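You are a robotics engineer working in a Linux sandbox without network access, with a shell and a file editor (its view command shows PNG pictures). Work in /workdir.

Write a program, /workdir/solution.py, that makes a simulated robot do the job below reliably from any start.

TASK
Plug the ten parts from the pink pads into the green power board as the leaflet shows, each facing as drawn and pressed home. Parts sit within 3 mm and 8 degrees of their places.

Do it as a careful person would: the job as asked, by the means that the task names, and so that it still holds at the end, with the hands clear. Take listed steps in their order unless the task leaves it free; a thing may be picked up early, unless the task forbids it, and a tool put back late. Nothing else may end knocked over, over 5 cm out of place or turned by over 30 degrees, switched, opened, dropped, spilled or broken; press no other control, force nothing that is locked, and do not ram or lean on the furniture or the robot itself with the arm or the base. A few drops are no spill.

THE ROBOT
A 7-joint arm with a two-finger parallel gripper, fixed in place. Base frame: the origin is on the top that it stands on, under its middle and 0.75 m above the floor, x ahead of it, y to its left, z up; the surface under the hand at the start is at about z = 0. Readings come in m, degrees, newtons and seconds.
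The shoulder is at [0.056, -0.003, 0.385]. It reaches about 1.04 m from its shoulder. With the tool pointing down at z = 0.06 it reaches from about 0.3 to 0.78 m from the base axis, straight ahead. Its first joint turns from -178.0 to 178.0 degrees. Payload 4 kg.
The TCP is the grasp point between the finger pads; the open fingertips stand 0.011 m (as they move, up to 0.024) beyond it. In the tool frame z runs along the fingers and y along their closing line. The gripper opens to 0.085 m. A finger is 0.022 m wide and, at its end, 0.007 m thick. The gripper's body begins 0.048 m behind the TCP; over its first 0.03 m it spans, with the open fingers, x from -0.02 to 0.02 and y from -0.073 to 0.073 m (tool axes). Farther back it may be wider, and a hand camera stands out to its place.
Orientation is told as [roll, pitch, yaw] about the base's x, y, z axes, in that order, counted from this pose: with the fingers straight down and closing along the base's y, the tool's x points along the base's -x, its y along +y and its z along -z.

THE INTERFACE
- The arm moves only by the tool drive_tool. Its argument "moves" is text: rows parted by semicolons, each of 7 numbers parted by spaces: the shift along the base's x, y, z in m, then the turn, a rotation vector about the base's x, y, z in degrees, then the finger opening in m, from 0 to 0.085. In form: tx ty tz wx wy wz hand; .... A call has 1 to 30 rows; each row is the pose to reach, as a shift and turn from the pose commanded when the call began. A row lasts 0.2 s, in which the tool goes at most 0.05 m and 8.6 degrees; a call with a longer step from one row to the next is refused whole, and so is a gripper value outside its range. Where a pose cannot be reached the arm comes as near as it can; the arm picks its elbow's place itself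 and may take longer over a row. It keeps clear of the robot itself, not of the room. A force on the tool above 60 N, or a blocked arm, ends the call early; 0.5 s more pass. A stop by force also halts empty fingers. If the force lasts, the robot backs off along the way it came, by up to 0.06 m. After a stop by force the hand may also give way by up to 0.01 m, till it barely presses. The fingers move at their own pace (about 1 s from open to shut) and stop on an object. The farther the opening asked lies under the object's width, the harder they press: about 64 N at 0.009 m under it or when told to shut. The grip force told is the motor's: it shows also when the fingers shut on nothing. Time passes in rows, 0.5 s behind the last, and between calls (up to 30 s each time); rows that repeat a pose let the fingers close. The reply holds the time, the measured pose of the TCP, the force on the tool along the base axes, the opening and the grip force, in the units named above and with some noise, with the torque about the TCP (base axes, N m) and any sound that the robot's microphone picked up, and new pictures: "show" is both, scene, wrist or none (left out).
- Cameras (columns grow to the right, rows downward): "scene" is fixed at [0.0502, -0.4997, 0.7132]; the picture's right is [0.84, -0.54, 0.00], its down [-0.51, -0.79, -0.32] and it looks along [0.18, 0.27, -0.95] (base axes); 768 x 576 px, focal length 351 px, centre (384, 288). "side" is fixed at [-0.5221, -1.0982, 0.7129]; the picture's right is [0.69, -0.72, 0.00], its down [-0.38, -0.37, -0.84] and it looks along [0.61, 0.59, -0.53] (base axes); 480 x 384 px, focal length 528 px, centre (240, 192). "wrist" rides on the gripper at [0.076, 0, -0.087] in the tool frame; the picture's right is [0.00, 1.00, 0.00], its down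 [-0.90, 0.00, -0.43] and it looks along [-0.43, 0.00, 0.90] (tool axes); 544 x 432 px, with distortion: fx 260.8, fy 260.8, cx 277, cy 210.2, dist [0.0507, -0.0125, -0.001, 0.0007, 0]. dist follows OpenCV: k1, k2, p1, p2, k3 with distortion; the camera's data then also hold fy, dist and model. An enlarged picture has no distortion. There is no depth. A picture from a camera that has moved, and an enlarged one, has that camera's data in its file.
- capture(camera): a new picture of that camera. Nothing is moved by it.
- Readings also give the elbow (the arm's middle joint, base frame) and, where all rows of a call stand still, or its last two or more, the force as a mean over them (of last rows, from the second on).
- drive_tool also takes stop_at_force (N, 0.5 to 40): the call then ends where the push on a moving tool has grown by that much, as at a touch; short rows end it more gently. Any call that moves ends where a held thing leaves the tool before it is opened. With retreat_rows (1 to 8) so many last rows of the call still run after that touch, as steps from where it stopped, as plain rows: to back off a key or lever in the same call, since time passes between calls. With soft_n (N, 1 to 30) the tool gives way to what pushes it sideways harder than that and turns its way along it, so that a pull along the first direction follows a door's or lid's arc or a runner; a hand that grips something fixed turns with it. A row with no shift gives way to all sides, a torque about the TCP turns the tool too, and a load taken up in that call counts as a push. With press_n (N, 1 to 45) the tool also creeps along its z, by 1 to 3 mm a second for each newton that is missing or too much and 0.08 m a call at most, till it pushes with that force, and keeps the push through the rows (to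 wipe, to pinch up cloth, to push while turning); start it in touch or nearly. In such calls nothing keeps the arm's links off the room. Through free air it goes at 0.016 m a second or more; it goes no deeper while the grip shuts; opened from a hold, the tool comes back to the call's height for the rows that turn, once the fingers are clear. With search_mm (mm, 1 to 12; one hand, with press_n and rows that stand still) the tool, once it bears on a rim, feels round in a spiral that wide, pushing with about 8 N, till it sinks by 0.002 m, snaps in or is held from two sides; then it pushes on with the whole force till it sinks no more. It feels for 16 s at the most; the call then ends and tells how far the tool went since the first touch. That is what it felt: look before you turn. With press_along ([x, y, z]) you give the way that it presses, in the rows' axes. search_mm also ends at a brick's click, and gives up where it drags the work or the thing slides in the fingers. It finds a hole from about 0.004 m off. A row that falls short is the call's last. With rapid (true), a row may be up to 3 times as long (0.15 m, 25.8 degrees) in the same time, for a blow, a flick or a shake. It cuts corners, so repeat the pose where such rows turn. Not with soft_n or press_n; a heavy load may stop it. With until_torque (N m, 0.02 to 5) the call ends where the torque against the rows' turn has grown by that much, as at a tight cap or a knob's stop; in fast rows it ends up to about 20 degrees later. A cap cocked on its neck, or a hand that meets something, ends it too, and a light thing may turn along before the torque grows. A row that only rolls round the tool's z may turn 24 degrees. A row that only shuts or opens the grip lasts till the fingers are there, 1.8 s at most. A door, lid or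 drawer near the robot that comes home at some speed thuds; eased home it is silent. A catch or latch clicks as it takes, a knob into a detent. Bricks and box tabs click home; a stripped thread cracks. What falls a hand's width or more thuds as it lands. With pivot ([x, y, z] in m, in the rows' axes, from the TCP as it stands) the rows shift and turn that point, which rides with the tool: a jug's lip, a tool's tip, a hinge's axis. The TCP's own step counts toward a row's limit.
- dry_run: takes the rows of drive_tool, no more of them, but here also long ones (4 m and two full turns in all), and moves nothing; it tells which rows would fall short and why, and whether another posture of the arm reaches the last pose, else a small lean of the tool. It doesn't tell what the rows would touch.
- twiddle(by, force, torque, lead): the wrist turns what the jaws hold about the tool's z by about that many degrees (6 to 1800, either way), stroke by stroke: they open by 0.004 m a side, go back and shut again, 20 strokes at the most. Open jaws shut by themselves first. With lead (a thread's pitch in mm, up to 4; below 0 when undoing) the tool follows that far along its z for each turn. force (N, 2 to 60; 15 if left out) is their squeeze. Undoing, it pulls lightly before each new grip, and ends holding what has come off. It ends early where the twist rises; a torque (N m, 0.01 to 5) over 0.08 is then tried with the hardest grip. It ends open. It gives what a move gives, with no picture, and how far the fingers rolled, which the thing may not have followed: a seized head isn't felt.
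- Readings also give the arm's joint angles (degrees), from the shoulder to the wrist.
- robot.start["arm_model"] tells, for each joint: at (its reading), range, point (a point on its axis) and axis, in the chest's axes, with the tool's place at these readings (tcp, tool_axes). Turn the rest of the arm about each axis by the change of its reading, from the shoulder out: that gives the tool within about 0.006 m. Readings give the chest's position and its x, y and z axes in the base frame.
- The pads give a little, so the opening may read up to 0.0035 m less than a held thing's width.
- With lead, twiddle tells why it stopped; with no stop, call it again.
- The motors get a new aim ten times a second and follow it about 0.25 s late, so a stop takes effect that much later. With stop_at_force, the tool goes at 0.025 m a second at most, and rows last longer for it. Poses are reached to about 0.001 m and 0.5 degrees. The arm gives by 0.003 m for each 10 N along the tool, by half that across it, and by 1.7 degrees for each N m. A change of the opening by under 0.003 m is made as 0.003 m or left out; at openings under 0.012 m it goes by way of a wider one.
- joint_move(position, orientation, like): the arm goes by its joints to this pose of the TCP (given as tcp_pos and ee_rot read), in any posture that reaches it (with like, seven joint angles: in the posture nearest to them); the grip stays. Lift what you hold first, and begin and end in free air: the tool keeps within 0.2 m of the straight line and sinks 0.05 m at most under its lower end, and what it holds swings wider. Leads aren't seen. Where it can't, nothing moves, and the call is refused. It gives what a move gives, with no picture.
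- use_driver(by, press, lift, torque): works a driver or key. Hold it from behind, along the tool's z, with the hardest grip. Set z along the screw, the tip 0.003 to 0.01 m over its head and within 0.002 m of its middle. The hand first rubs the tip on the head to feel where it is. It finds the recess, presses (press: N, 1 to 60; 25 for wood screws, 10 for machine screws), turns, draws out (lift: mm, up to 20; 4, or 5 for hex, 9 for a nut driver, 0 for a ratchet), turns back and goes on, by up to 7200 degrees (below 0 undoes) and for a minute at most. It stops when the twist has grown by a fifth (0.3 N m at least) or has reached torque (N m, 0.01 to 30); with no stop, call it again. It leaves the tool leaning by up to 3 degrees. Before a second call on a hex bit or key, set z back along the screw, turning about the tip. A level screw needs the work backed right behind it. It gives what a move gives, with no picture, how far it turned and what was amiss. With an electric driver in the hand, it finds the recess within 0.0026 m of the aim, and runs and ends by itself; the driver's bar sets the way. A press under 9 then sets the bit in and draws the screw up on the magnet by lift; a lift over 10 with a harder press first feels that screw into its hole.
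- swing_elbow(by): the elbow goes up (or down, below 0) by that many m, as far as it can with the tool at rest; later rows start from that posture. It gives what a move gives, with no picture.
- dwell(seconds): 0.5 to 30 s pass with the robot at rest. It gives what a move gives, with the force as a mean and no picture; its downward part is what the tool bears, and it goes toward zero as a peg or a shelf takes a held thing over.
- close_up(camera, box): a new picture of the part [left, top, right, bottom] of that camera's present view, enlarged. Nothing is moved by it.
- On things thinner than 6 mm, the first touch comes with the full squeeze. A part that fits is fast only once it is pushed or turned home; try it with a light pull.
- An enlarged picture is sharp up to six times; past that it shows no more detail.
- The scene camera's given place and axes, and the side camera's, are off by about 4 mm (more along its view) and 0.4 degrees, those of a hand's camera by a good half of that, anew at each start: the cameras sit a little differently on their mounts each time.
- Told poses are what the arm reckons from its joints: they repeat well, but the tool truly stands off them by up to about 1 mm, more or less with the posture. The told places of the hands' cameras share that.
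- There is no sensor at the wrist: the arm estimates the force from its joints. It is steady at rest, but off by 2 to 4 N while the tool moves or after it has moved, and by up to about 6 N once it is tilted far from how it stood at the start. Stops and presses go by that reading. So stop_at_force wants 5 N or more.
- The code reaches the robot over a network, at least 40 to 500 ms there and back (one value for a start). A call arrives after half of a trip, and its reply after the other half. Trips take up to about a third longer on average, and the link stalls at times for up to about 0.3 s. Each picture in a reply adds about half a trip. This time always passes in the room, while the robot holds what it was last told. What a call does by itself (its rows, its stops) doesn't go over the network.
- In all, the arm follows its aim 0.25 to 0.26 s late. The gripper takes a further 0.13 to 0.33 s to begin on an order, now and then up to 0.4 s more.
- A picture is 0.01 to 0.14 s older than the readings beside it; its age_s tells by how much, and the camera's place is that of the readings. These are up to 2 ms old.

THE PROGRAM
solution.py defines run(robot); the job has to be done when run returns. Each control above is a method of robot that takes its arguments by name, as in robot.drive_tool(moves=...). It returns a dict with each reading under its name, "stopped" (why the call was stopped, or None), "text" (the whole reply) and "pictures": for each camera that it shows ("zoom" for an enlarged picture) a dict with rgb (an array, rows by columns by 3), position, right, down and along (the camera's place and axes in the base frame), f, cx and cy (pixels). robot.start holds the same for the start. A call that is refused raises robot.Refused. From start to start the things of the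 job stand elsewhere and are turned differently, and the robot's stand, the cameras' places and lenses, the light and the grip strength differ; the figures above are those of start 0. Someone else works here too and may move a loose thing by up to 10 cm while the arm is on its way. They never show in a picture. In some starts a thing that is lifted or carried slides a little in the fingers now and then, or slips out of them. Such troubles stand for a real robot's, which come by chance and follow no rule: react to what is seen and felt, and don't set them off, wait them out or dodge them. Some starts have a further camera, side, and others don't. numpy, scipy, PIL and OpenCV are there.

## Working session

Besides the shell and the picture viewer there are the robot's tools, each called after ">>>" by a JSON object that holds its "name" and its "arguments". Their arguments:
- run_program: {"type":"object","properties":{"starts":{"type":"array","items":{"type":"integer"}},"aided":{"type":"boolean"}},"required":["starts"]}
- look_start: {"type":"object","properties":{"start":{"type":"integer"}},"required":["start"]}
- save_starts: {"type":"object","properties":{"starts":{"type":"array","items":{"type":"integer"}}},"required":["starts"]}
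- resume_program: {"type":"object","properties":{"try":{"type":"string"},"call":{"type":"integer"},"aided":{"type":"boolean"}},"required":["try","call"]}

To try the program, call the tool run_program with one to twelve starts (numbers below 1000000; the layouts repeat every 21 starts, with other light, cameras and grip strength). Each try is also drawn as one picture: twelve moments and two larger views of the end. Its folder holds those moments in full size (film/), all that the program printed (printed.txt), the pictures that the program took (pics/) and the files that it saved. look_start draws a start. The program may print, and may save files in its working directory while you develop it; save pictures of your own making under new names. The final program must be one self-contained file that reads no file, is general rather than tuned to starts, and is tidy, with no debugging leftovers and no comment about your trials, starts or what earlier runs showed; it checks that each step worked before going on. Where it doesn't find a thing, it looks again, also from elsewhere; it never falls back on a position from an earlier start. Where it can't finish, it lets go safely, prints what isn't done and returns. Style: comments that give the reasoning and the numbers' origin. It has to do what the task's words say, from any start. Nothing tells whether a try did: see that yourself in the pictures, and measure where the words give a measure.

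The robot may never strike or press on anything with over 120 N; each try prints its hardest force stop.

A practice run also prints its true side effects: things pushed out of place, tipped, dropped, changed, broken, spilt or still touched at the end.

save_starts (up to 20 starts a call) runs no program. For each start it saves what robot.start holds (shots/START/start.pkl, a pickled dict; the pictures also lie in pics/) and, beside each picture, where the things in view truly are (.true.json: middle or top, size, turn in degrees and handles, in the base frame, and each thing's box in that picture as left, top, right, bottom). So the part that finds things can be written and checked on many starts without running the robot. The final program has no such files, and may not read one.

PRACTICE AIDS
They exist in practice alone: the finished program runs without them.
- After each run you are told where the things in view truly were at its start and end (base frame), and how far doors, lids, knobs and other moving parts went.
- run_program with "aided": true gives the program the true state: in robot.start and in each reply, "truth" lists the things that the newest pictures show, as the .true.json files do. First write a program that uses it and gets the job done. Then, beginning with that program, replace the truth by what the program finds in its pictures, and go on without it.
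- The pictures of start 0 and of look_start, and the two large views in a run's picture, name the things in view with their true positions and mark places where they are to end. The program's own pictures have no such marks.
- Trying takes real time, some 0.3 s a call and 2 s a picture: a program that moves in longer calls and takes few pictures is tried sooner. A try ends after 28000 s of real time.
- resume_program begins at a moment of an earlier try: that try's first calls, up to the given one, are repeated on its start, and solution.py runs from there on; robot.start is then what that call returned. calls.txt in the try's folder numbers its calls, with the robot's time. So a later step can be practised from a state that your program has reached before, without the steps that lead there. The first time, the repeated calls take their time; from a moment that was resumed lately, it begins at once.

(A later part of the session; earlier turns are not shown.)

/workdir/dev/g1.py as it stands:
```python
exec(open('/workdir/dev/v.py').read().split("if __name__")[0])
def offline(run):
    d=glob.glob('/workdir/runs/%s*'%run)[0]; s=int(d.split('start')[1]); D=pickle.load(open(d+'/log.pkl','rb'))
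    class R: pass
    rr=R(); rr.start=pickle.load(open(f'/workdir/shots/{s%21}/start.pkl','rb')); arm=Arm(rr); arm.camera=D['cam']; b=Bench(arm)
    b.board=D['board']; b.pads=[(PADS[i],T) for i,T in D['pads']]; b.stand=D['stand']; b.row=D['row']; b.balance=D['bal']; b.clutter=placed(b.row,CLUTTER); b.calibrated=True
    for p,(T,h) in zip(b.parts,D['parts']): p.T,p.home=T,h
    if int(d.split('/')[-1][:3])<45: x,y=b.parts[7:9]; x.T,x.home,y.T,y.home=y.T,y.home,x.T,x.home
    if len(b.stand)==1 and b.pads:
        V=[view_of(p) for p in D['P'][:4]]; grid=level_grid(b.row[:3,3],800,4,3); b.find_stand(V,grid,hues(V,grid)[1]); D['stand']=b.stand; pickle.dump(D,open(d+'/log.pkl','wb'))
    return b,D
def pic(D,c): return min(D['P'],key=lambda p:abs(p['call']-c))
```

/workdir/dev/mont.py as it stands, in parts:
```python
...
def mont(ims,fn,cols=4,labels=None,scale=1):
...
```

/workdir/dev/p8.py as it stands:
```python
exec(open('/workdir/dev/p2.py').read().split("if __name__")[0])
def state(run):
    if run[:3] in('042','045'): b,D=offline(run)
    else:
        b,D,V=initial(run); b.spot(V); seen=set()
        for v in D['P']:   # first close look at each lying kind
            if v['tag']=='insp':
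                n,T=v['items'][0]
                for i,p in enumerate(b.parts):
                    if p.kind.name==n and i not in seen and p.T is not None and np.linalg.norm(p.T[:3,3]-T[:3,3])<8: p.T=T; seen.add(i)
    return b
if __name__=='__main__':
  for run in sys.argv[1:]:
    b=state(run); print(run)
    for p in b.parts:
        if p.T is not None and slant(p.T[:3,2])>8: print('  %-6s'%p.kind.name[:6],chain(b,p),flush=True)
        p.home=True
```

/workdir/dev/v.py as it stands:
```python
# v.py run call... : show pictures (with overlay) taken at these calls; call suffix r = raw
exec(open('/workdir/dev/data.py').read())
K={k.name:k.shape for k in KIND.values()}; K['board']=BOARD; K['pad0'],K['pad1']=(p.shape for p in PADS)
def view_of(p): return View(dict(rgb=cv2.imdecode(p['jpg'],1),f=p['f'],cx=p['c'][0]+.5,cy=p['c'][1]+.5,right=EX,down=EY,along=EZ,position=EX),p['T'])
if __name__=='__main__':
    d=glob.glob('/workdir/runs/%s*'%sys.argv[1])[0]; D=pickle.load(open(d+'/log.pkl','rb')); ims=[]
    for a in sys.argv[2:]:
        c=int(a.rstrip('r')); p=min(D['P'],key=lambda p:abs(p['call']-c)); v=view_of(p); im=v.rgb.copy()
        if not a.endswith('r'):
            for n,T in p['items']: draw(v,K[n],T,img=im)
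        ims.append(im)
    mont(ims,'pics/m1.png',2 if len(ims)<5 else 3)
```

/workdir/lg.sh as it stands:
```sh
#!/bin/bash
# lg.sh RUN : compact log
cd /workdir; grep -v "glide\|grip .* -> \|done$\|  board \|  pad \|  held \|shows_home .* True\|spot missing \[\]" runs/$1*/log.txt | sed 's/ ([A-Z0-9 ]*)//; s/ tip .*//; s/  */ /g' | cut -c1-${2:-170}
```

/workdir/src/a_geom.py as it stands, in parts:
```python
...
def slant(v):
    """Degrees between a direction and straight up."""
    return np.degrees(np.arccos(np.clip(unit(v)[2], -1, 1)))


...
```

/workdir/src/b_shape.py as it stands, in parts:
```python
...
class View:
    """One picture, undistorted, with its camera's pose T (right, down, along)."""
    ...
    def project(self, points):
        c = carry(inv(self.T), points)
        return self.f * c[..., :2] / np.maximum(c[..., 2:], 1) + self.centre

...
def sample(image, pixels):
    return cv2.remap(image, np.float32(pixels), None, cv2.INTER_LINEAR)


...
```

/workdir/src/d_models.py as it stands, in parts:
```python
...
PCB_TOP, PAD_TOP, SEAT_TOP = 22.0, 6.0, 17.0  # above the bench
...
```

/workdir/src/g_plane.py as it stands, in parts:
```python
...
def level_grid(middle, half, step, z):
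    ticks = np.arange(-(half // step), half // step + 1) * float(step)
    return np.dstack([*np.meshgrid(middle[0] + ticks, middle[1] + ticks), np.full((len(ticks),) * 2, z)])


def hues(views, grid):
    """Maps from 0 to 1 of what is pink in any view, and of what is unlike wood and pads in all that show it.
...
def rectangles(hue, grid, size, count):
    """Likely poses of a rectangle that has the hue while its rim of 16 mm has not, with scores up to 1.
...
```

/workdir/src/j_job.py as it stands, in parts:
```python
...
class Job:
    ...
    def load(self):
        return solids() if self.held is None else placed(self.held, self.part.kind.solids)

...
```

>>> {"name": "run_program", "arguments": {"starts": [240,222,223,224,225,227,229,230]}}

```text
start 240: the program ran to its end; ended at 98 s after 60 calls; force stops 0; side effects: none; picture: runs/045_start240/film.png
truly, at the start (base frame, m): power board middle [0.066, -0.431, 0.016], turned -92.0 degrees; controller module middle [0.088, -0.17, 0.018], turned -85.0 degrees; display module middle [0.113, -0.275, 0.012], turned 127.0 degrees; driver module middle [0.033, -0.165, 0.022], turned 5.0 degrees; driver module middle [0.035, -0.25, 0.022], turned -85.0 degrees; radio module middle [-0.018, -0.213, 0.03], turned -85.0 degrees; relay middle [0.068, -0.601, 0.014], turned 0.0 degrees; relay middle [0.095, -0.687, 0.025], turned 0.0 degrees; red blade fuse middle [0.041, -0.687, 0.02], turned -90.0 degrees; blue blade fuse middle [0.105, -0.572, 0.008], turned 24.0 degrees; terminal plug middle [-0.014, -0.597, 0.013], turned 144.0 degrees; lamp circuit board middle [0.225, -0.42, 0.011], turned -99.0 degrees; pin header offcut middle [0.176, -0.361, 0.001], turned -110.0 degrees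; solder reel middle [0.215, -0.325, 0.011], turned -90.0 degrees; pin header offcut middle [0.273, -0.481, 0.001], turned -60.0 degrees; brass wool middle [0.33, -0.39, 0.022], slid to -0.0 (shut 0.0, open 0.012)
truly, at the end (base frame, m): power board middle [-0.024, -0.429, 0.016], turned -94.0 degrees; controller module middle [0.088, -0.17, 0.018], turned -85.0 degrees; display module middle [0.113, -0.275, 0.012], turned 127.0 degrees; driver module middle [0.033, -0.165, 0.022], turned 5.0 degrees; driver module middle [0.035, -0.25, 0.022], turned -85.0 degrees; radio module middle [-0.018, -0.213, 0.03], turned -85.0 degrees; relay middle [0.068, -0.601, 0.014], turned 0.0 degrees; relay middle [0.095, -0.687, 0.025], turned 0.0 degrees; red blade fuse middle [0.041, -0.687, 0.02], turned -90.0 degrees; blue blade fuse middle [0.105, -0.572, 0.008], turned 24.0 degrees; terminal plug middle [-0.014, -0.597, 0.013], turned 144.0 degrees; relay pad middle [0.045, -0.645, 0.009], turned -90.0 degrees; pliers middle [0.208, -0.583, 0.008], turned -73.0 degrees; lamp circuit board middle [0.225, -0.42, 0.011], turned -99.0 degrees; pin header offcut middle [0.29, -0.464, 0.001], turned 10.0 degrees; solder reel middle [0.215, -0.325, 0.011], turned -90.0 degrees
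truly, parts that move: brass wool slides from 0 (shut) to 12 (open) mm: -0 at the start, -0 to -0 on the way, -0 at the end; fume extractor switch turns from -10 (shut) to 10 (open) degrees: -10 at the start, -10 to -10 on the way, -10 at the end
.L....L.LL 141

start 222: the program ran to its end; ended at 95 s after 49 calls; force stops 0; side effects: none; picture: runs/045_start222/film.png
truly, at the start (base frame, m): power board middle [0.064, -0.42, 0.016], turned -86.0 degrees; controller module middle [0.076, -0.172, 0.018], turned -85.0 degrees; display module middle [0.079, -0.246, 0.018], turned 5.0 degrees; driver module middle [0.021, -0.168, 0.022], turned 5.0 degrees; driver module middle [0.023, -0.252, 0.022], turned -85.0 degrees; radio module middle [-0.029, -0.215, 0.03], turned -85.0 degrees; relay middle [-0.018, -0.577, 0.014], turned 73.0 degrees; relay middle [0.107, -0.687, 0.025], turned 1.0 degrees; red blade fuse middle [0.053, -0.688, 0.02], turned -89.0 degrees; blue blade fuse middle [0.026, -0.686, 0.008], turned -155.0 degrees; terminal plug middle [0.096, -0.558, 0.008], turned 161.0 degrees; module pad middle [0.027, -0.209, 0.011], turned -85.0 degrees; relay pad middle [0.056, -0.646, 0.009], turned -89.0 degrees
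truly, at the end (base frame, m): power board middle [0.064, -0.42, 0.016], turned -86.0 degrees; controller module middle [0.076, -0.172, 0.018], turned -85.0 degrees; display module middle [0.079, -0.246, 0.018], turned 5.0 degrees; driver module middle [0.021, -0.168, 0.022], turned 5.0 degrees; driver module middle [0.023, -0.252, 0.022], turned -85.0 degrees; radio module middle [-0.029, -0.215, 0.03], turned -85.0 degrees; relay middle [-0.018, -0.577, 0.014], turned 73.0 degrees; relay middle [0.107, -0.687, 0.025], turned 1.0 degrees; red blade fuse middle [0.053, -0.688, 0.02], turned -89.0 degrees; blue blade fuse middle [0.026, -0.686, 0.008], turned -155.0 degrees; terminal plug middle [0.096, -0.558, 0.008], turned 161.0 degrees; relay pad middle [0.056, -0.646, 0.009], turned -89.0 degrees; pliers middle [0.208, -0.583, 0.008], turned -73.0 degrees; pin header offcut middle [0.176, -0.361, 0.001], turned -110.0 degrees; lamp circuit board middle [0.225, -0.42, 0.011], turned -99.0 degrees; pin header offcut middle [0.273, -0.481, 0.001], turned -60.0 degrees
truly, parts that move: brass wool slides from 0 (shut) to 12 (open) mm: -0 at the start, -0 to -0 on the way, -0 at the end
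......L.LL 146

start 223: the program ran to its end; ended at 113 s after 64 calls; force stops 0; side effects: none; picture: runs/045_start223/film.png
truly, at the start (base frame, m): power board middle [0.062, -0.433, 0.016], turned -86.0 degrees; controller module middle [0.081, -0.184, 0.018], turned -85.0 degrees; display module middle [0.084, -0.259, 0.018], turned 5.0 degrees; driver module middle [0.027, -0.179, 0.022], turned 5.0 degrees; driver module middle [0.028, -0.264, 0.022], turned -85.0 degrees; radio module middle [-0.024, -0.226, 0.03], turned -85.0 degrees; relay middle [0.129, -0.64, 0.013], turned 142.0 degrees; relay middle [0.095, -0.687, 0.025], turned 0.0 degrees; red blade fuse middle [0.041, -0.687, 0.02], turned -90.0 degrees; blue blade fuse middle [0.003, -0.723, 0.007], turned -3.0 degrees; terminal plug middle [0.129, -0.727, 0.008], turned 8.0 degrees; fume extractor switch middle [0.52, -0.495, 0.149], turned to -10.0 degrees (shut -10.0, open 10.0); soldering iron middle [0.404, -0.31, 0.036], turned 0.0 degrees; soldering station switch middle [0.458, -0.19, 0.091], turned to -10.0 degrees (shut -10.0, open 10.0); extractor rotor middle [0.513, -0.45, 0.074], turned to 0.0 degrees (shut 0.0, open 360.0); fume extractor middle [0.52, -0.45, 0.073], turned -90.0 degrees
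truly, at the end (base frame, m): power board middle [0.062, -0.433, 0.016], turned -86.0 degrees; controller module middle [0.081, -0.184, 0.018], turned -85.0 degrees; display module middle [0.084, -0.259, 0.018], turned 5.0 degrees; driver module middle [0.027, -0.179, 0.022], turned 5.0 degrees; driver module middle [0.028, -0.264, 0.022], turned -85.0 degrees; radio module middle [-0.024, -0.226, 0.03], turned -85.0 degrees; relay middle [0.129, -0.64, 0.013], turned 142.0 degrees; relay middle [0.095, -0.687, 0.025], turned 0.0 degrees; red blade fuse middle [0.041, -0.687, 0.02], turned -90.0 degrees; blue blade fuse middle [0.003, -0.723, 0.007], turned -3.0 degrees; terminal plug middle [0.129, -0.727, 0.008], turned 8.0 degrees; relay pad middle [0.045, -0.645, 0.009], turned -90.0 degrees; pliers middle [0.208, -0.583, 0.008], turned -73.0 degrees; cross screwdriver middle [0.205, -0.79, 0.015], turned -101.0 degrees; blue wire offcut middle [0.277, -0.683, 0.001]; insulating tape middle [0.33, -0.7, 0.01], turned -90.0 degrees
truly, parts that move: fume extractor switch turns from -10 (shut) to 10 (open) degrees: -10 at the start, -10 to -10 on the way, -10 at the end; soldering station switch turns from -10 (shut) to 10 (open) degrees: -10 at the start, -10 to -10 on the way, -10 at the end; extractor rotor turns from 0 (shut) to 360 (open) degrees: 0 at the start, 0 to 0 on the way, 0 at the end; temperature dial turns from -120 (shut) to 120 (open) degrees: -120 at the start, -120 to -120 on the way, -120 at the end; brass wool slides from 0 (shut) to 12 (open) mm: -0 at the start, -0 to -0 on the way, -0 at the end; rover switch turns from -10 (shut) to 10 (open) degrees: -10 at the start, -10 to -10 on the way, -10 at the end
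.....L..LL 154

start 224: the program ran to its end; ended at 96 s after 53 calls; force stops 0; side effects: none; picture: runs/045_start224/film.png
truly, at the start (base frame, m): power board middle [0.043, -0.432, 0.016], turned -94.0 degrees; controller module middle [0.074, -0.175, 0.018], turned -87.0 degrees; display module middle [0.073, -0.25, 0.018], turned 3.0 degrees; driver module middle [0.019, -0.168, 0.022], turned 3.0 degrees; driver module middle [0.017, -0.253, 0.022], turned -87.0 degrees; radio module middle [-0.033, -0.213, 0.03], turned -87.0 degrees; relay middle [0.126, -0.631, 0.014], turned -69.0 degrees; relay middle [0.093, -0.685, 0.025], turned -2.0 degrees; red blade fuse middle [0.039, -0.683, 0.02], turned -92.0 degrees; blue blade fuse middle [0.121, -0.72, 0.008], turned -4.0 degrees; terminal plug middle [0.058, -0.721, 0.011], turned 24.0 degrees; lamp circuit board middle [0.225, -0.42, 0.011], turned -99.0 degrees; solder reel middle [0.215, -0.325, 0.011], turned -90.0 degrees; brass wool middle [0.33, -0.39, 0.022], slid to -0.0 (shut 0.0, open 0.012); pin header offcut middle [0.176, -0.361, 0.001], turned -110.0 degrees; pin header offcut middle [0.273, -0.481, 0.001], turned -60.0 degrees
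truly, at the end (base frame, m): power board middle [0.043, -0.432, 0.016], turned -94.0 degrees; controller module middle [0.074, -0.175, 0.018], turned -87.0 degrees; display module middle [0.073, -0.25, 0.018], turned 3.0 degrees; driver module middle [0.019, -0.168, 0.022], turned 3.0 degrees; driver module middle [0.017, -0.253, 0.022], turned -87.0 degrees; radio module middle [-0.033, -0.213, 0.03], turned -87.0 degrees; relay middle [0.126, -0.631, 0.014], turned -69.0 degrees; relay middle [0.093, -0.685, 0.025], turned -2.0 degrees; red blade fuse middle [0.039, -0.683, 0.02], turned -92.0 degrees; blue blade fuse middle [0.121, -0.72, 0.008], turned -4.0 degrees; terminal plug middle [0.058, -0.721, 0.011], turned 24.0 degrees; relay pad middle [0.045, -0.641, 0.009], turned -92.0 degrees; pliers middle [0.208, -0.583, 0.008], turned -73.0 degrees; cross screwdriver middle [0.205, -0.79, 0.015], turned -101.0 degrees; insulating tape middle [0.33, -0.7, 0.01], turned -90.0 degrees; rover switch middle [0.286, -0.87, 0.052], turned to -10.0 degrees (shut -10.0, open 10.0)
truly, parts that move: brass wool slides from 0 (shut) to 12 (open) mm: -0 at the start, -0 to -0 on the way, -0 at the end; soldering station switch turns from -10 (shut) to 10 (open) degrees: -10 at the start, -10 to -10 on the way, -10 at the end; rover switch turns from -10 (shut) to 10 (open) degrees: -10 at the start, -10 to -10 on the way, -10 at the end
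......L.LL 138

start 225: the program ran to its end; ended at 100 s after 59 calls; force stops 0; side effects: none; picture: runs/045_start225/film.png
truly, at the start (base frame, m): power board middle [0.05, -0.43, 0.016], turned -90.0 degrees; controller module middle [0.076, -0.168, 0.018], turned -84.0 degrees; display module middle [0.117, -0.259, 0.01], turned -48.0 degrees; driver module middle [0.022, -0.165, 0.022], turned 6.0 degrees; driver module middle [0.025, -0.249, 0.022], turned -84.0 degrees; radio module middle [-0.029, -0.212, 0.03], turned -84.0 degrees; relay middle [0.074, -0.56, 0.01], turned 175.0 degrees; relay middle [0.095, -0.687, 0.025], turned 0.0 degrees; red blade fuse middle [0.041, -0.687, 0.02], turned -90.0 degrees; blue blade fuse middle [-0.02, -0.667, 0.008], turned 149.0 degrees; terminal plug middle [0.035, -0.729, 0.01], turned 90.0 degrees; relay pad middle [0.045, -0.645, 0.009], turned -90.0 degrees; module pad middle [0.028, -0.206, 0.011], turned -84.0 degrees; pliers middle [0.208, -0.583, 0.008], turned -73.0 degrees; lamp circuit board middle [0.225, -0.42, 0.011], turned -99.0 degrees
truly, at the end (base frame, m): power board middle [0.05, -0.43, 0.016], turned -90.0 degrees; controller module middle [0.076, -0.168, 0.018], turned -84.0 degrees; display module middle [0.117, -0.259, 0.01], turned -48.0 degrees; driver module middle [0.022, -0.165, 0.022], turned 6.0 degrees; driver module middle [0.025, -0.249, 0.022], turned -84.0 degrees; radio module middle [-0.029, -0.212, 0.03], turned -84.0 degrees; relay middle [0.074, -0.56, 0.01], turned 175.0 degrees; relay middle [0.095, -0.687, 0.025], turned 0.0 degrees; red blade fuse middle [0.041, -0.687, 0.02], turned -90.0 degrees; blue blade fuse middle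 [-0.02, -0.667, 0.008], turned 149.0 degrees; terminal plug middle [0.035, -0.729, 0.01], turned 90.0 degrees; relay pad middle [0.045, -0.645, 0.009], turned -90.0 degrees; pliers middle [0.208, -0.583, 0.008], turned -73.0 degrees; cross screwdriver middle [0.205, -0.79, 0.015], turned -101.0 degrees; power board leaflet middle [0.032, -0.961, 0.133], turned -90.0 degrees; insulating tape middle [0.33, -0.7, 0.01], turned -90.0 degrees
truly, parts that move: brass wool slides from 0 (shut) to 12 (open) mm: -0 at the start, -0 to -0 on the way, -0 at the end
.L...L..LL 149

start 227: the program ran to its end; ended at 107 s after 63 calls; force stops 0; side effects: none; picture: runs/045_start227/film.png
truly, at the start (base frame, m): power board middle [0.043, -0.429, 0.016], turned -94.0 degrees; controller module middle [0.089, -0.182, 0.018], turned -99.0 degrees; display module middle [0.08, -0.288, 0.012], turned 137.0 degrees; driver module middle [0.037, -0.165, 0.022], turned -9.0 degrees; driver module middle [0.018, -0.247, 0.022], turned -99.0 degrees; radio module middle [-0.024, -0.198, 0.03], turned -99.0 degrees; relay middle [0.141, -0.594, 0.008], turned -176.0 degrees; relay middle [0.095, -0.687, 0.025], turned 0.0 degrees; red blade fuse middle [0.041, -0.687, 0.02], turned -90.0 degrees; blue blade fuse middle [-0.022, -0.568, 0.007], turned 102.0 degrees; terminal plug middle [0.138, -0.637, 0.007], turned 26.0 degrees; relay pad middle [0.045, -0.645, 0.009], turned -90.0 degrees; pliers middle [0.208, -0.583, 0.008], turned -73.0 degrees; lamp circuit board middle [0.225, -0.42, 0.011], turned -99.0 degrees; solder reel middle [0.215, -0.325, 0.011], turned -90.0 degrees; module pad middle [0.033, -0.207, 0.011], turned -99.0 degrees
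truly, at the end (base frame, m): power board middle [0.043, -0.429, 0.016], turned -94.0 degrees; controller module middle [0.089, -0.182, 0.018], turned -99.0 degrees; display module middle [0.08, -0.288, 0.012], turned 137.0 degrees; driver module middle [0.037, -0.165, 0.022], turned -9.0 degrees; driver module middle [0.018, -0.247, 0.022], turned -99.0 degrees; radio module middle [-0.024, -0.198, 0.03], turned -99.0 degrees; relay middle [0.141, -0.594, 0.008], turned -176.0 degrees; relay middle [0.095, -0.687, 0.025], turned 0.0 degrees; red blade fuse middle [0.041, -0.687, 0.02], turned -90.0 degrees; blue blade fuse middle [-0.022, -0.568, 0.007], turned 102.0 degrees; terminal plug middle [0.138, -0.637, 0.007], turned 26.0 degrees; pliers middle [0.208, -0.583, 0.008], turned -73.0 degrees; relay pad middle [0.045, -0.645, 0.009], turned -90.0 degrees; lamp circuit board middle [0.225, -0.42, 0.011], turned -99.0 degrees; cross screwdriver middle [0.205, -0.79, 0.015], turned -101.0 degrees; steel parts dish middle [0.36, -0.56, 0.022], turned -90.0 degrees
truly, parts that move: brass wool slides from 0 (shut) to 12 (open) mm: -0 at the start, -0 to -0 on the way, -0 at the end
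.L...L..LL 163

start 229: the program ran to its end; ended at 152 s after 84 calls; force stops 0; side effects: none; picture: runs/045_start229/film.png
truly, at the start (base frame, m): power board middle [0.033, -0.42, 0.016], turned -93.0 degrees; controller module middle [0.076, -0.183, 0.018], turned -89.0 degrees; display module middle [0.074, -0.258, 0.018], turned 1.0 degrees; driver module middle [0.022, -0.175, 0.022], turned 1.0 degrees; driver module middle [0.018, -0.259, 0.022], turned -89.0 degrees; radio module middle [-0.032, -0.217, 0.03], turned -89.0 degrees; relay middle [0.031, -0.642, 0.014], turned -103.0 degrees; relay middle [0.094, -0.684, 0.025], turned -5.0 degrees; red blade fuse middle [0.04, -0.68, 0.02], turned -95.0 degrees; blue blade fuse middle [0.002, -0.578, 0.008], turned 93.0 degrees; terminal plug middle [0.136, -0.656, 0.01], turned 1.0 degrees; module pad middle [0.025, -0.217, 0.011], turned -89.0 degrees; relay pad middle [0.048, -0.638, 0.009], turned -95.0 degrees
truly, at the end (base frame, m): power board middle [0.033, -0.42, 0.016], turned -93.0 degrees; controller module middle [0.076, -0.183, 0.018], turned -89.0 degrees; display module middle [0.074, -0.258, 0.018], turned 1.0 degrees; driver module middle [0.022, -0.175, 0.022], turned 1.0 degrees; driver module middle [0.018, -0.259, 0.022], turned -89.0 degrees; radio module middle [-0.032, -0.217, 0.03], turned -89.0 degrees; relay middle [0.031, -0.642, 0.014], turned -103.0 degrees; relay middle [0.094, -0.684, 0.025], turned -5.0 degrees; blue blade fuse middle [0.002, -0.578, 0.008], turned 93.0 degrees; terminal plug middle [0.136, -0.656, 0.01], turned 1.0 degrees; pliers middle [0.208, -0.583, 0.008], turned -73.0 degrees; relay pad middle [0.048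, -0.638, 0.009], turned -95.0 degrees; blue wire offcut middle [0.277, -0.683, 0.001]; cross screwdriver middle [0.205, -0.79, 0.015], turned -101.0 degrees; white wire offcut middle [0.296, -0.744, 0.001]; insulating tape middle [0.33, -0.7, 0.01], turned -90.0 degrees
truly, parts that move: brass wool slides from 0 (shut) to 12 (open) mm: -0 at the start, -0 to -0 on the way, -0 at the end; fume extractor switch turns from -10 (shut) to 10 (open) degrees: -10 at the start, -10 to -10 on the way, -10 at the end
......L.LL 213

start 230: the program ran to its end; ended at 51 s after 26 calls; force stops 0; side effects: none; picture: runs/045_start230/film.png
truly, at the start (base frame, m): power board middle [0.037, -0.422, 0.016], turned -93.0 degrees; controller module middle [0.11, -0.164, 0.018], turned -87.0 degrees; display module middle [0.11, -0.239, 0.018], turned 3.0 degrees; driver module middle [0.055, -0.158, 0.022], turned 3.0 degrees; driver module middle [0.054, -0.242, 0.022], turned -87.0 degrees; radio module middle [0.003, -0.203, 0.03], turned -87.0 degrees; relay middle [0.041, -0.576, 0.014], turned 127.0 degrees; relay middle [0.102, -0.676, 0.025], turned 5.0 degrees; red blade fuse middle [0.048, -0.681, 0.02], turned -85.0 degrees; blue blade fuse middle [0.119, -0.706, 0.008], turned 89.0 degrees; terminal plug middle [0.077, -0.565, 0.013], turned 46.0 degrees; soldering iron middle [0.404, -0.31, 0.036], turned 0.0 degrees; extractor rotor middle [0.513, -0.45, 0.074], turned to 0.0 degrees (shut 0.0, open 360.0); fume extractor middle [0.52, -0.45, 0.073], turned -90.0 degrees; brass wool middle [0.33, -0.39, 0.022], slid to -0.0 (shut 0.0, open 0.012); brass tip cleaner middle [0.33, -0.39, 0.015], turned -90.0 degrees
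truly, at the end (base frame, m): power board middle [0.037, -0.422, 0.016], turned -93.0 degrees; controller module middle [0.11, -0.164, 0.018], turned -87.0 degrees; display module middle [0.11, -0.239, 0.018], turned 3.0 degrees; driver module middle [0.055, -0.158, 0.022], turned 3.0 degrees; driver module middle [0.054, -0.242, 0.022], turned -87.0 degrees; radio module middle [0.003, -0.203, 0.03], turned -87.0 degrees; relay middle [0.041, -0.576, 0.014], turned 127.0 degrees; relay middle [0.102, -0.676, 0.025], turned 5.0 degrees; red blade fuse middle [0.048, -0.681, 0.02], turned -85.0 degrees; blue blade fuse middle [0.119, -0.706, 0.008], turned 89.0 degrees; terminal plug middle [0.077, -0.565, 0.013], turned 46.0 degrees; orange loop cap middle [0.189, 0.174, 0.079], turned -48.0 degrees; board brush middle [0.197, -0.014, 0.005], turned -82.0 degrees; cleaning alcohol bottle middle [0.189, 0.174, 0.035], turned -48.0 degrees; ceramic fuse middle [0.29, 0.0, 0.003], turned -104.0 degrees; ceramic fuse middle [0.32, 0.0, 0.003], turned -70.0 degrees
truly, parts that move: extractor rotor turns from 0 (shut) to 360 (open) degrees: 0 at the start, 0 to 0 on the way, 0 at the end; brass wool slides from 0 (shut) to 12 (open) mm: -0 at the start, -0 to -0 on the way, -0 at the end; soldering station switch turns from -10 (shut) to 10 (open) degrees: -10 at the start, -10 to -10 on the way, -10 at the end; temperature dial turns from -120 (shut) to 120 (open) degrees: -120 at the start, -120 to -120 on the way, -120 at the end; steering stick turns from -25 (shut) to 25 (open) degrees: 0 at the start, 0 to 0 on the way, 0 at the end; rate knob turns from -120 (shut) to 120 (open) degrees: -0 at the start, -0 to -0 on the way, -0 at the end; steering gimbal turns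 from -14 (shut) to 14 (open) degrees: 0 at the start, 0 to 0 on the way, 0 at the end; lamp knob turns from -120 (shut) to 120 (open) degrees: -0 at the start, -0 to -0 on the way, -0 at the end
d)
           ~~~~~~~~~~~^^^^^^^^^^^^^^^^^^^^
  File "solution.py", line 2089, in g
    try: out=f(self,*a,**k)
             ~^^^^^^^^^^^^^
  File "solution.py", line 786, in travel
    raise Mishap(f"the arm did not get through: {self.stopped}")
<run_path>.Mishap: the arm did not get through: None

?????????? 68
```

```bash
cd /workdir; cat runs/045_start230/log.txt | cut -c1-200; tail -4 runs/045_start230/calls.txt | cut -c1-400; ./lg.sh 045_start229; (python dev/p8.py 045_start240 045_start222 045_start223 045_start224 > /tmp/a.txt 2>&1 & python dev/p8.py 045_start225 045_start227 045_start229 > /tmp/b.txt 2>&1; wait; cat /tmp/a.txt /tmp/b.txt)
```

```text
[24] REFUSED joint_move it found no way there; nothing moved
[25] !! travel Mishap the arm did not get through: None
22 42.6 s capture
23 46.6 s joint_move
24 48.8 s joint_move
25 50.5 s drive_tool
[23] board [32.7,-420.1,22.0] -93.0
[34] spot missing ['blue fuse']
[40] inspect driver True 0.71/0.79 [17.2,-258.8,17.3]
[47] inspect relay True 0.81/0.77 [38.0,-644.1,13.5]
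[61] board [32.8,-420.2,22.0] -93.0
[77] inspect blue fuse True 0.75/0.79 [-1.3,-578.3,7.8]
[83] inspect terminal plug True 0.86/0.87 [135.7,-651.7,9.6]
045_start240
  displa t45 DIR c3.6 b6.1 ax1 30/15 1s
  relay  t90 two c1.7 b6.0 ax2 1/1 z6 | t90 DIR c5.0 b6.6 ax0 45/45 12s
  blue f t88 two c4.4 b3.1 ax0 3/1 z6 | t86 SEAT c7.2 b2.7 ax0 46/40 | t0 DIR c2.6 b9.3 ax0 0/0 13s
  termin t90 DIR c6.7 b5.7 ax0 45/45 1s
045_start222
  relay  t90 DIR c5.0 b6.0 ax0 45/45 1s
  blue f t87 SEAT c7.2 b2.7 ax0 47/40 | t0 DIR c2.6 b9.3 ax0 0/0 7s
  termin t98 two c2.0 b7.9 ax0 3/5 z6 | t90 DIR c4.9 b6.3 ax0 50/40 8s
045_start223
  relay  t101 two c1.8 b6.1 ax2 13/6 z6 | t90 DIR c5.2 b6.8 ax0 60/30 15s
  blue f t118 two c7.4 b3.9 ax0 22/54 z14 | t86 two c3.9 b3.6 ax0 1/1 z6 | t86 SEAT c7.2 b2.7 ax0 46/40 | t0 DIR c2.6 b9.3 ax0 0/0 34s
  termin t98 two c2.5 b6.7 ax0 12/20 z6 | t90 DIR c5.3 b6.8 ax0 60/30 10s
045_start224
  relay  t91 two c2.0 b6.0 ax2 1/1 z6 | t90 DIR c5.0 b6.6 ax0 45/45 11s
  blue f t127 two c6.9 b3.7 ax0 8/49 z14 | t86 two c3.9 b3.6 ax0 1/1 z6 | t86 SEAT c7.2 b2.7 ax0 46/40 | t0 DIR c2.6 b9.3 ax0 0/0 21s
  termin t109 two c4.9 b6.3 ax0 42/60 z6 | t90 DIR c6.6 b5.4 ax0 45/45 18s
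045_start225
  displa t15 DIR c4.1 b5.1 ax1 16/5 1s
  relay  t98 two c2.5 b8.3 ax0 18/10 z6 | t90 DIR c4.9 b6.0 ax0 50/40 14s
  blue f t87 SEAT c6.8 b3.0 ax0 42/45 | t0 DIR c2.6 b9.3 ax0 0/0 7s
  termin t90 two c3.5 b6.6 ax2 40/30 z6 | t90 DIR c5.5 b10.9 ax1 60/30 13s
045_start227
  displa t32 DIR c3.8 b5.8 ax1 15/20 1s
  relay  t91 two c3.1 b5.1 ax0 1/1 z6 | t90 DIR c4.9 b6.0 ax0 50/40 18s
  blue f t92 two c6.4 b3.3 ax2 5/25 z14 | t86 SEAT c7.2 b2.7 ax0 46/40 | t0 DIR c2.6 b9.3 ax0 0/0 14s
  termin t90 two c2.2 b6.6 ax2 0/0 z6 | t90 DIR c5.3 b6.8 ax0 60/30 10s
045_start229
  relay  t91 DIR c5.5 b6.9 ax0 51/40 1s
  blue f t87 two c4.2 b3.3 ax0 2/1 z6 | t86 SEAT c7.2 b2.7 ax0 46/40 | t0 DIR c2.6 b9.3 ax0 0/0 14s
  termin t90 two c1.9 b6.1 ax2 14/5 z6 | t90 DIR c5.3 b6.8 ax0 60/30 10s
```

```bash
cd /workdir && ls runs/045_start230; head -c 600 runs/045_start230/printed.txt; cat > dev/q4.py <<'EOF'
exec(open('/workdir/dev/g1.py').read())
D=pickle.load(open('runs/045_start230/log.pkl','rb'))
for p in D['P']: print(p['call'],p['tool'][:3,3].round(),np.degrees(p['q']).round(),round(slant(-p['tool'][:3,2])))
print(D['row'],D['board'],D['stand'][:,3])
EOF
python dev/q4.py; cat runs/045_start230/calls.txt | tr '\n' ';'
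```

```text
calls.txt
film
film.png
log.pkl
log.txt
pics
printed.txt
solution.py
d)
           ~~~~~~~~~~~^^^^^^^^^^^^^^^^^^^^
  File "solution.py", line 2089, in g
    try: out=f(self,*a,**k)
             ~^^^^^^^^^^^^^
  File "solution.py", line 786, in travel
    raise Mishap(f"the arm did not get through: {self.stopped}")
<run_path>.Mishap: the arm did not get through: None

?????????? 68
2 [ 289. -311.  383.] [ -54.   11.    3.   99.   -3.   69. -123.] 3
5 [ 354. -152.  364.] [ -46.    6.   -3.  112.  -19.   64. -126.] 17
8 [ 146. -351.  369.] [ -60.    4.    3.  112.   18.   58. -129.] 17
12 [367.  81. 364.] [ -16.    2.  -15.  116.  -19.   60. -138.] 17
16 [  38. -412.  316.] [ -59.   28.   14.  101.   31.   68. -124.] 37
21 [300. 304. 364.] [  26.   16.  -15.   99.  -14.   68. -123.] 17
None None [[  0.   0. 135.]]
1 3.5 s joint_move;2 4.0 s close_up;3 4.8 s capture;4 8.6 s joint_move;5 9.1 s close_up;6 9.9 s capture;7 14.6 s joint_move;8 15.1 s close_up;9 15.9 s capture;10 20.1 s joint_move;11 22.6 s joint_move;12 23.1 s close_up;13 23.9 s capture;14 27.9 s joint_move;15 30.6 s joint_move;16 31.0 s close_up;17 31.8 s capture;18 35.9 s joint_move;19 38.5 s joint_move;20 41.2 s joint_move;21 41.8 s close_up;22 42.6 s capture;23 46.6 s joint_move;24 48.8 s joint_move;25 50.5 s drive_tool;
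```

View /workdir/runs/045_start230/film.png

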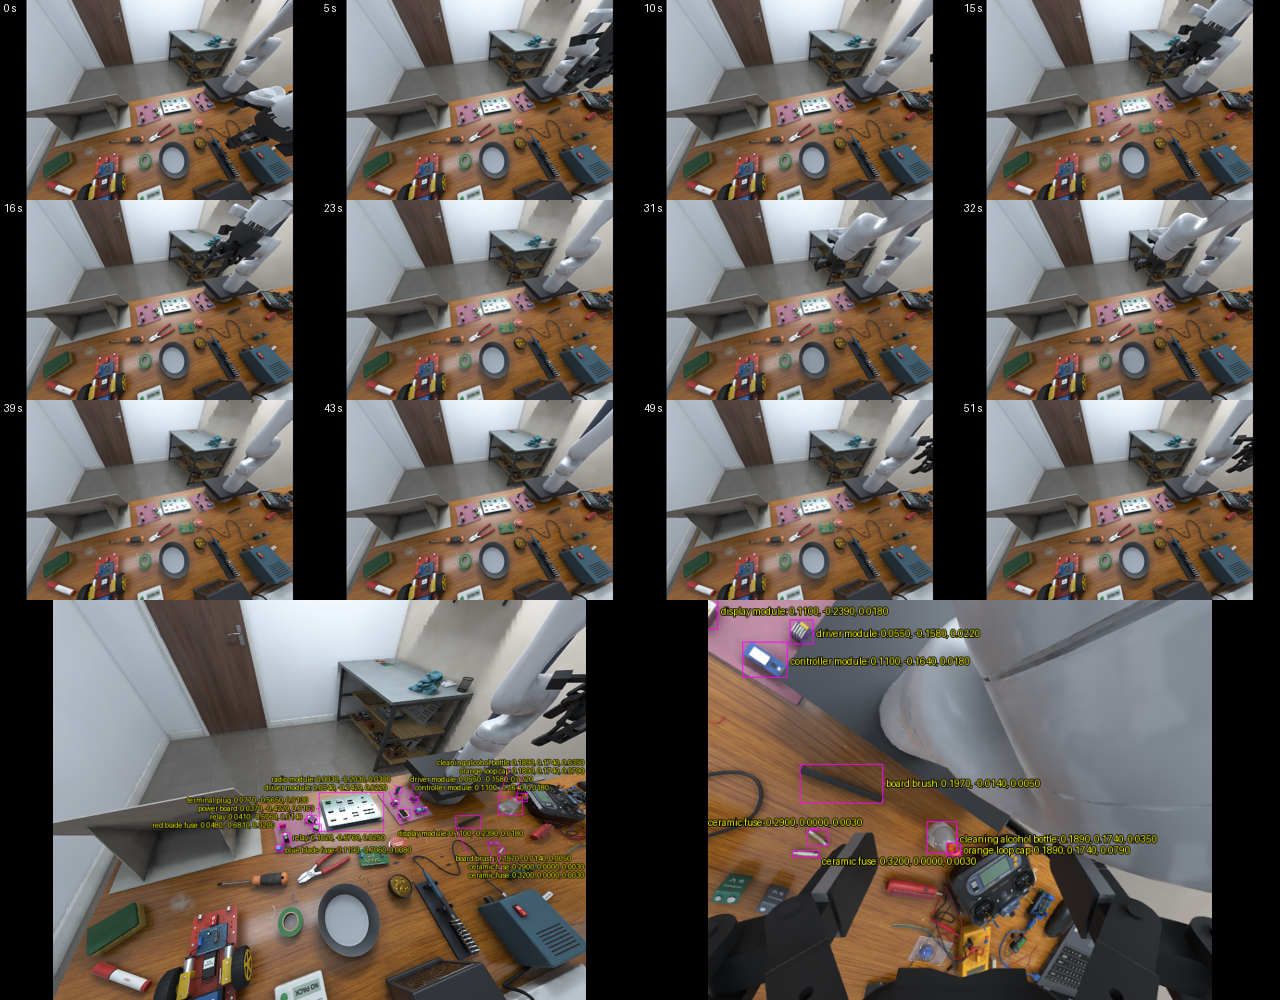

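```bash
cd /workdir && ls runs/045_start230/pics | head -12; cat > dev/q4.py <<'EOF'
exec(open('/workdir/dev/g1.py').read())
D=pickle.load(open('runs/045_start230/log.pkl','rb'))
V=[view_of(p) for p in D['P']]
def vw(f):
    j=json.load(open(f[:-3]+'json')); j['rgb']=cv2.imread(f)[...,::-1]; return j
fs=sorted(glob.glob('runs/045_start230/pics/*.png')); print(vw(fs[0]).keys())
grid=level_grid((0,0),900,6,PAD_TOP)
S=[View(vw(f)) for f in fs if 'scene' in f][:1]
for name,vs in(('scene',S),('w0',V[:1]),('w',V[:5]),('all',V[:5]+S)):
    print(name,[(T[:2,3].round(),round(float(s),2)) for T,s in rectangles(hues(vs,grid)[0],grid,(155,155),3)])
for v in (S[0],V[0],V[2]):
    P=level_grid((48,-637),40,4,6); c=np.median(sample(v.rgb,v.project(P)),axis=(0,1))+12; print(c-12,np.log(c[0]/c[1]),np.log(c[2]/c[1]))
    P=level_grid((60,-200),40,4,6); c=np.median(sample(v.rgb,v.project(P)),axis=(0,1))+12; print(c-12,np.log(c[0]/c[1]),np.log(c[2]/c[1]))
g=lambda m:np.uint8(np.dstack([m]*3)*255)
mont([S[0].rgb,V[2].rgb,g(hues(S,grid)[0]),g(hues(V[:5],grid)[0])],'pics/m1.png',2)
EOF
python dev/q4.py
```

```text
000_scene.json
000_scene.png
000_side.json
000_side.png
000_wrist.json
000_wrist.png
002_zoom.json
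002_zoom.png
003_scene.json
003_scene.png
005_zoom.json
005_zoom.png
dict_keys(['position', 'right', 'down', 'along', 'f', 'cx', 'cy', 'age_s', 'rgb'])
scene [(array([  60., -210.]), 0.63), (array([  42., -642.]), 0.62), (array([ 306., -900.]), 0.29)]
w0 [(array([ 222., -372.]), 0.14), (array([ 180., -258.]), 0.11), (array([  66., -198.]), 0.1)]
w [(array([  60., -198.]), 0.75), (array([  48., -636.]), 0.71), (array([ 570., -450.]), 0.19)]
all [(array([  42., -642.]), 0.59), (array([  60., -198.]), 0.57), (array([ 306., -900.]), 0.32)]
[176. 133. 157.] 0.25970822040937475 0.15316497250249916
[167. 129. 153.] 0.23862591546258669 0.15718558352241235
[0. 0. 0.] 0.0 0.0
[0. 0. 0.] 0.0 0.0
[184. 138. 156.] 0.26747936513426146 0.11332868530700327
[181. 136. 154.] 0.2654779151407704 0.11477551459242825
```

```bash
cd /workdir && cat >> dev/q4.py <<'EOF'
st=[View(vw(f)) for f in fs[:3]]
for name,vs in(('start',st),('side',st[1:2]),('all',V[:5]+st)):
    print(name,[(T[:2,3].round(),round(float(s),2)) for T,s in rectangles(hues(vs,grid)[0],grid,(155,155),3)])
mont([st[0].rgb,st[1].rgb,g(hues(st[:1],grid)[0]),g(hues(st[1:2],grid)[0])],'pics/m1.png',2)
EOF
python dev/q4.py | tail -3
```

```text
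start [(array([  30., -642.]), 0.63), (array([  60., -216.]), 0.5), (array([552., 186.]), 0.29)]
side [(array([  42., -198.]), 0.71), (array([  30., -636.]), 0.69), (array([552., 186.]), 0.29)]
all [(array([  30., -642.]), 0.58), (array([  54., -204.]), 0.46), (array([ 306., -900.]), 0.32)]
```

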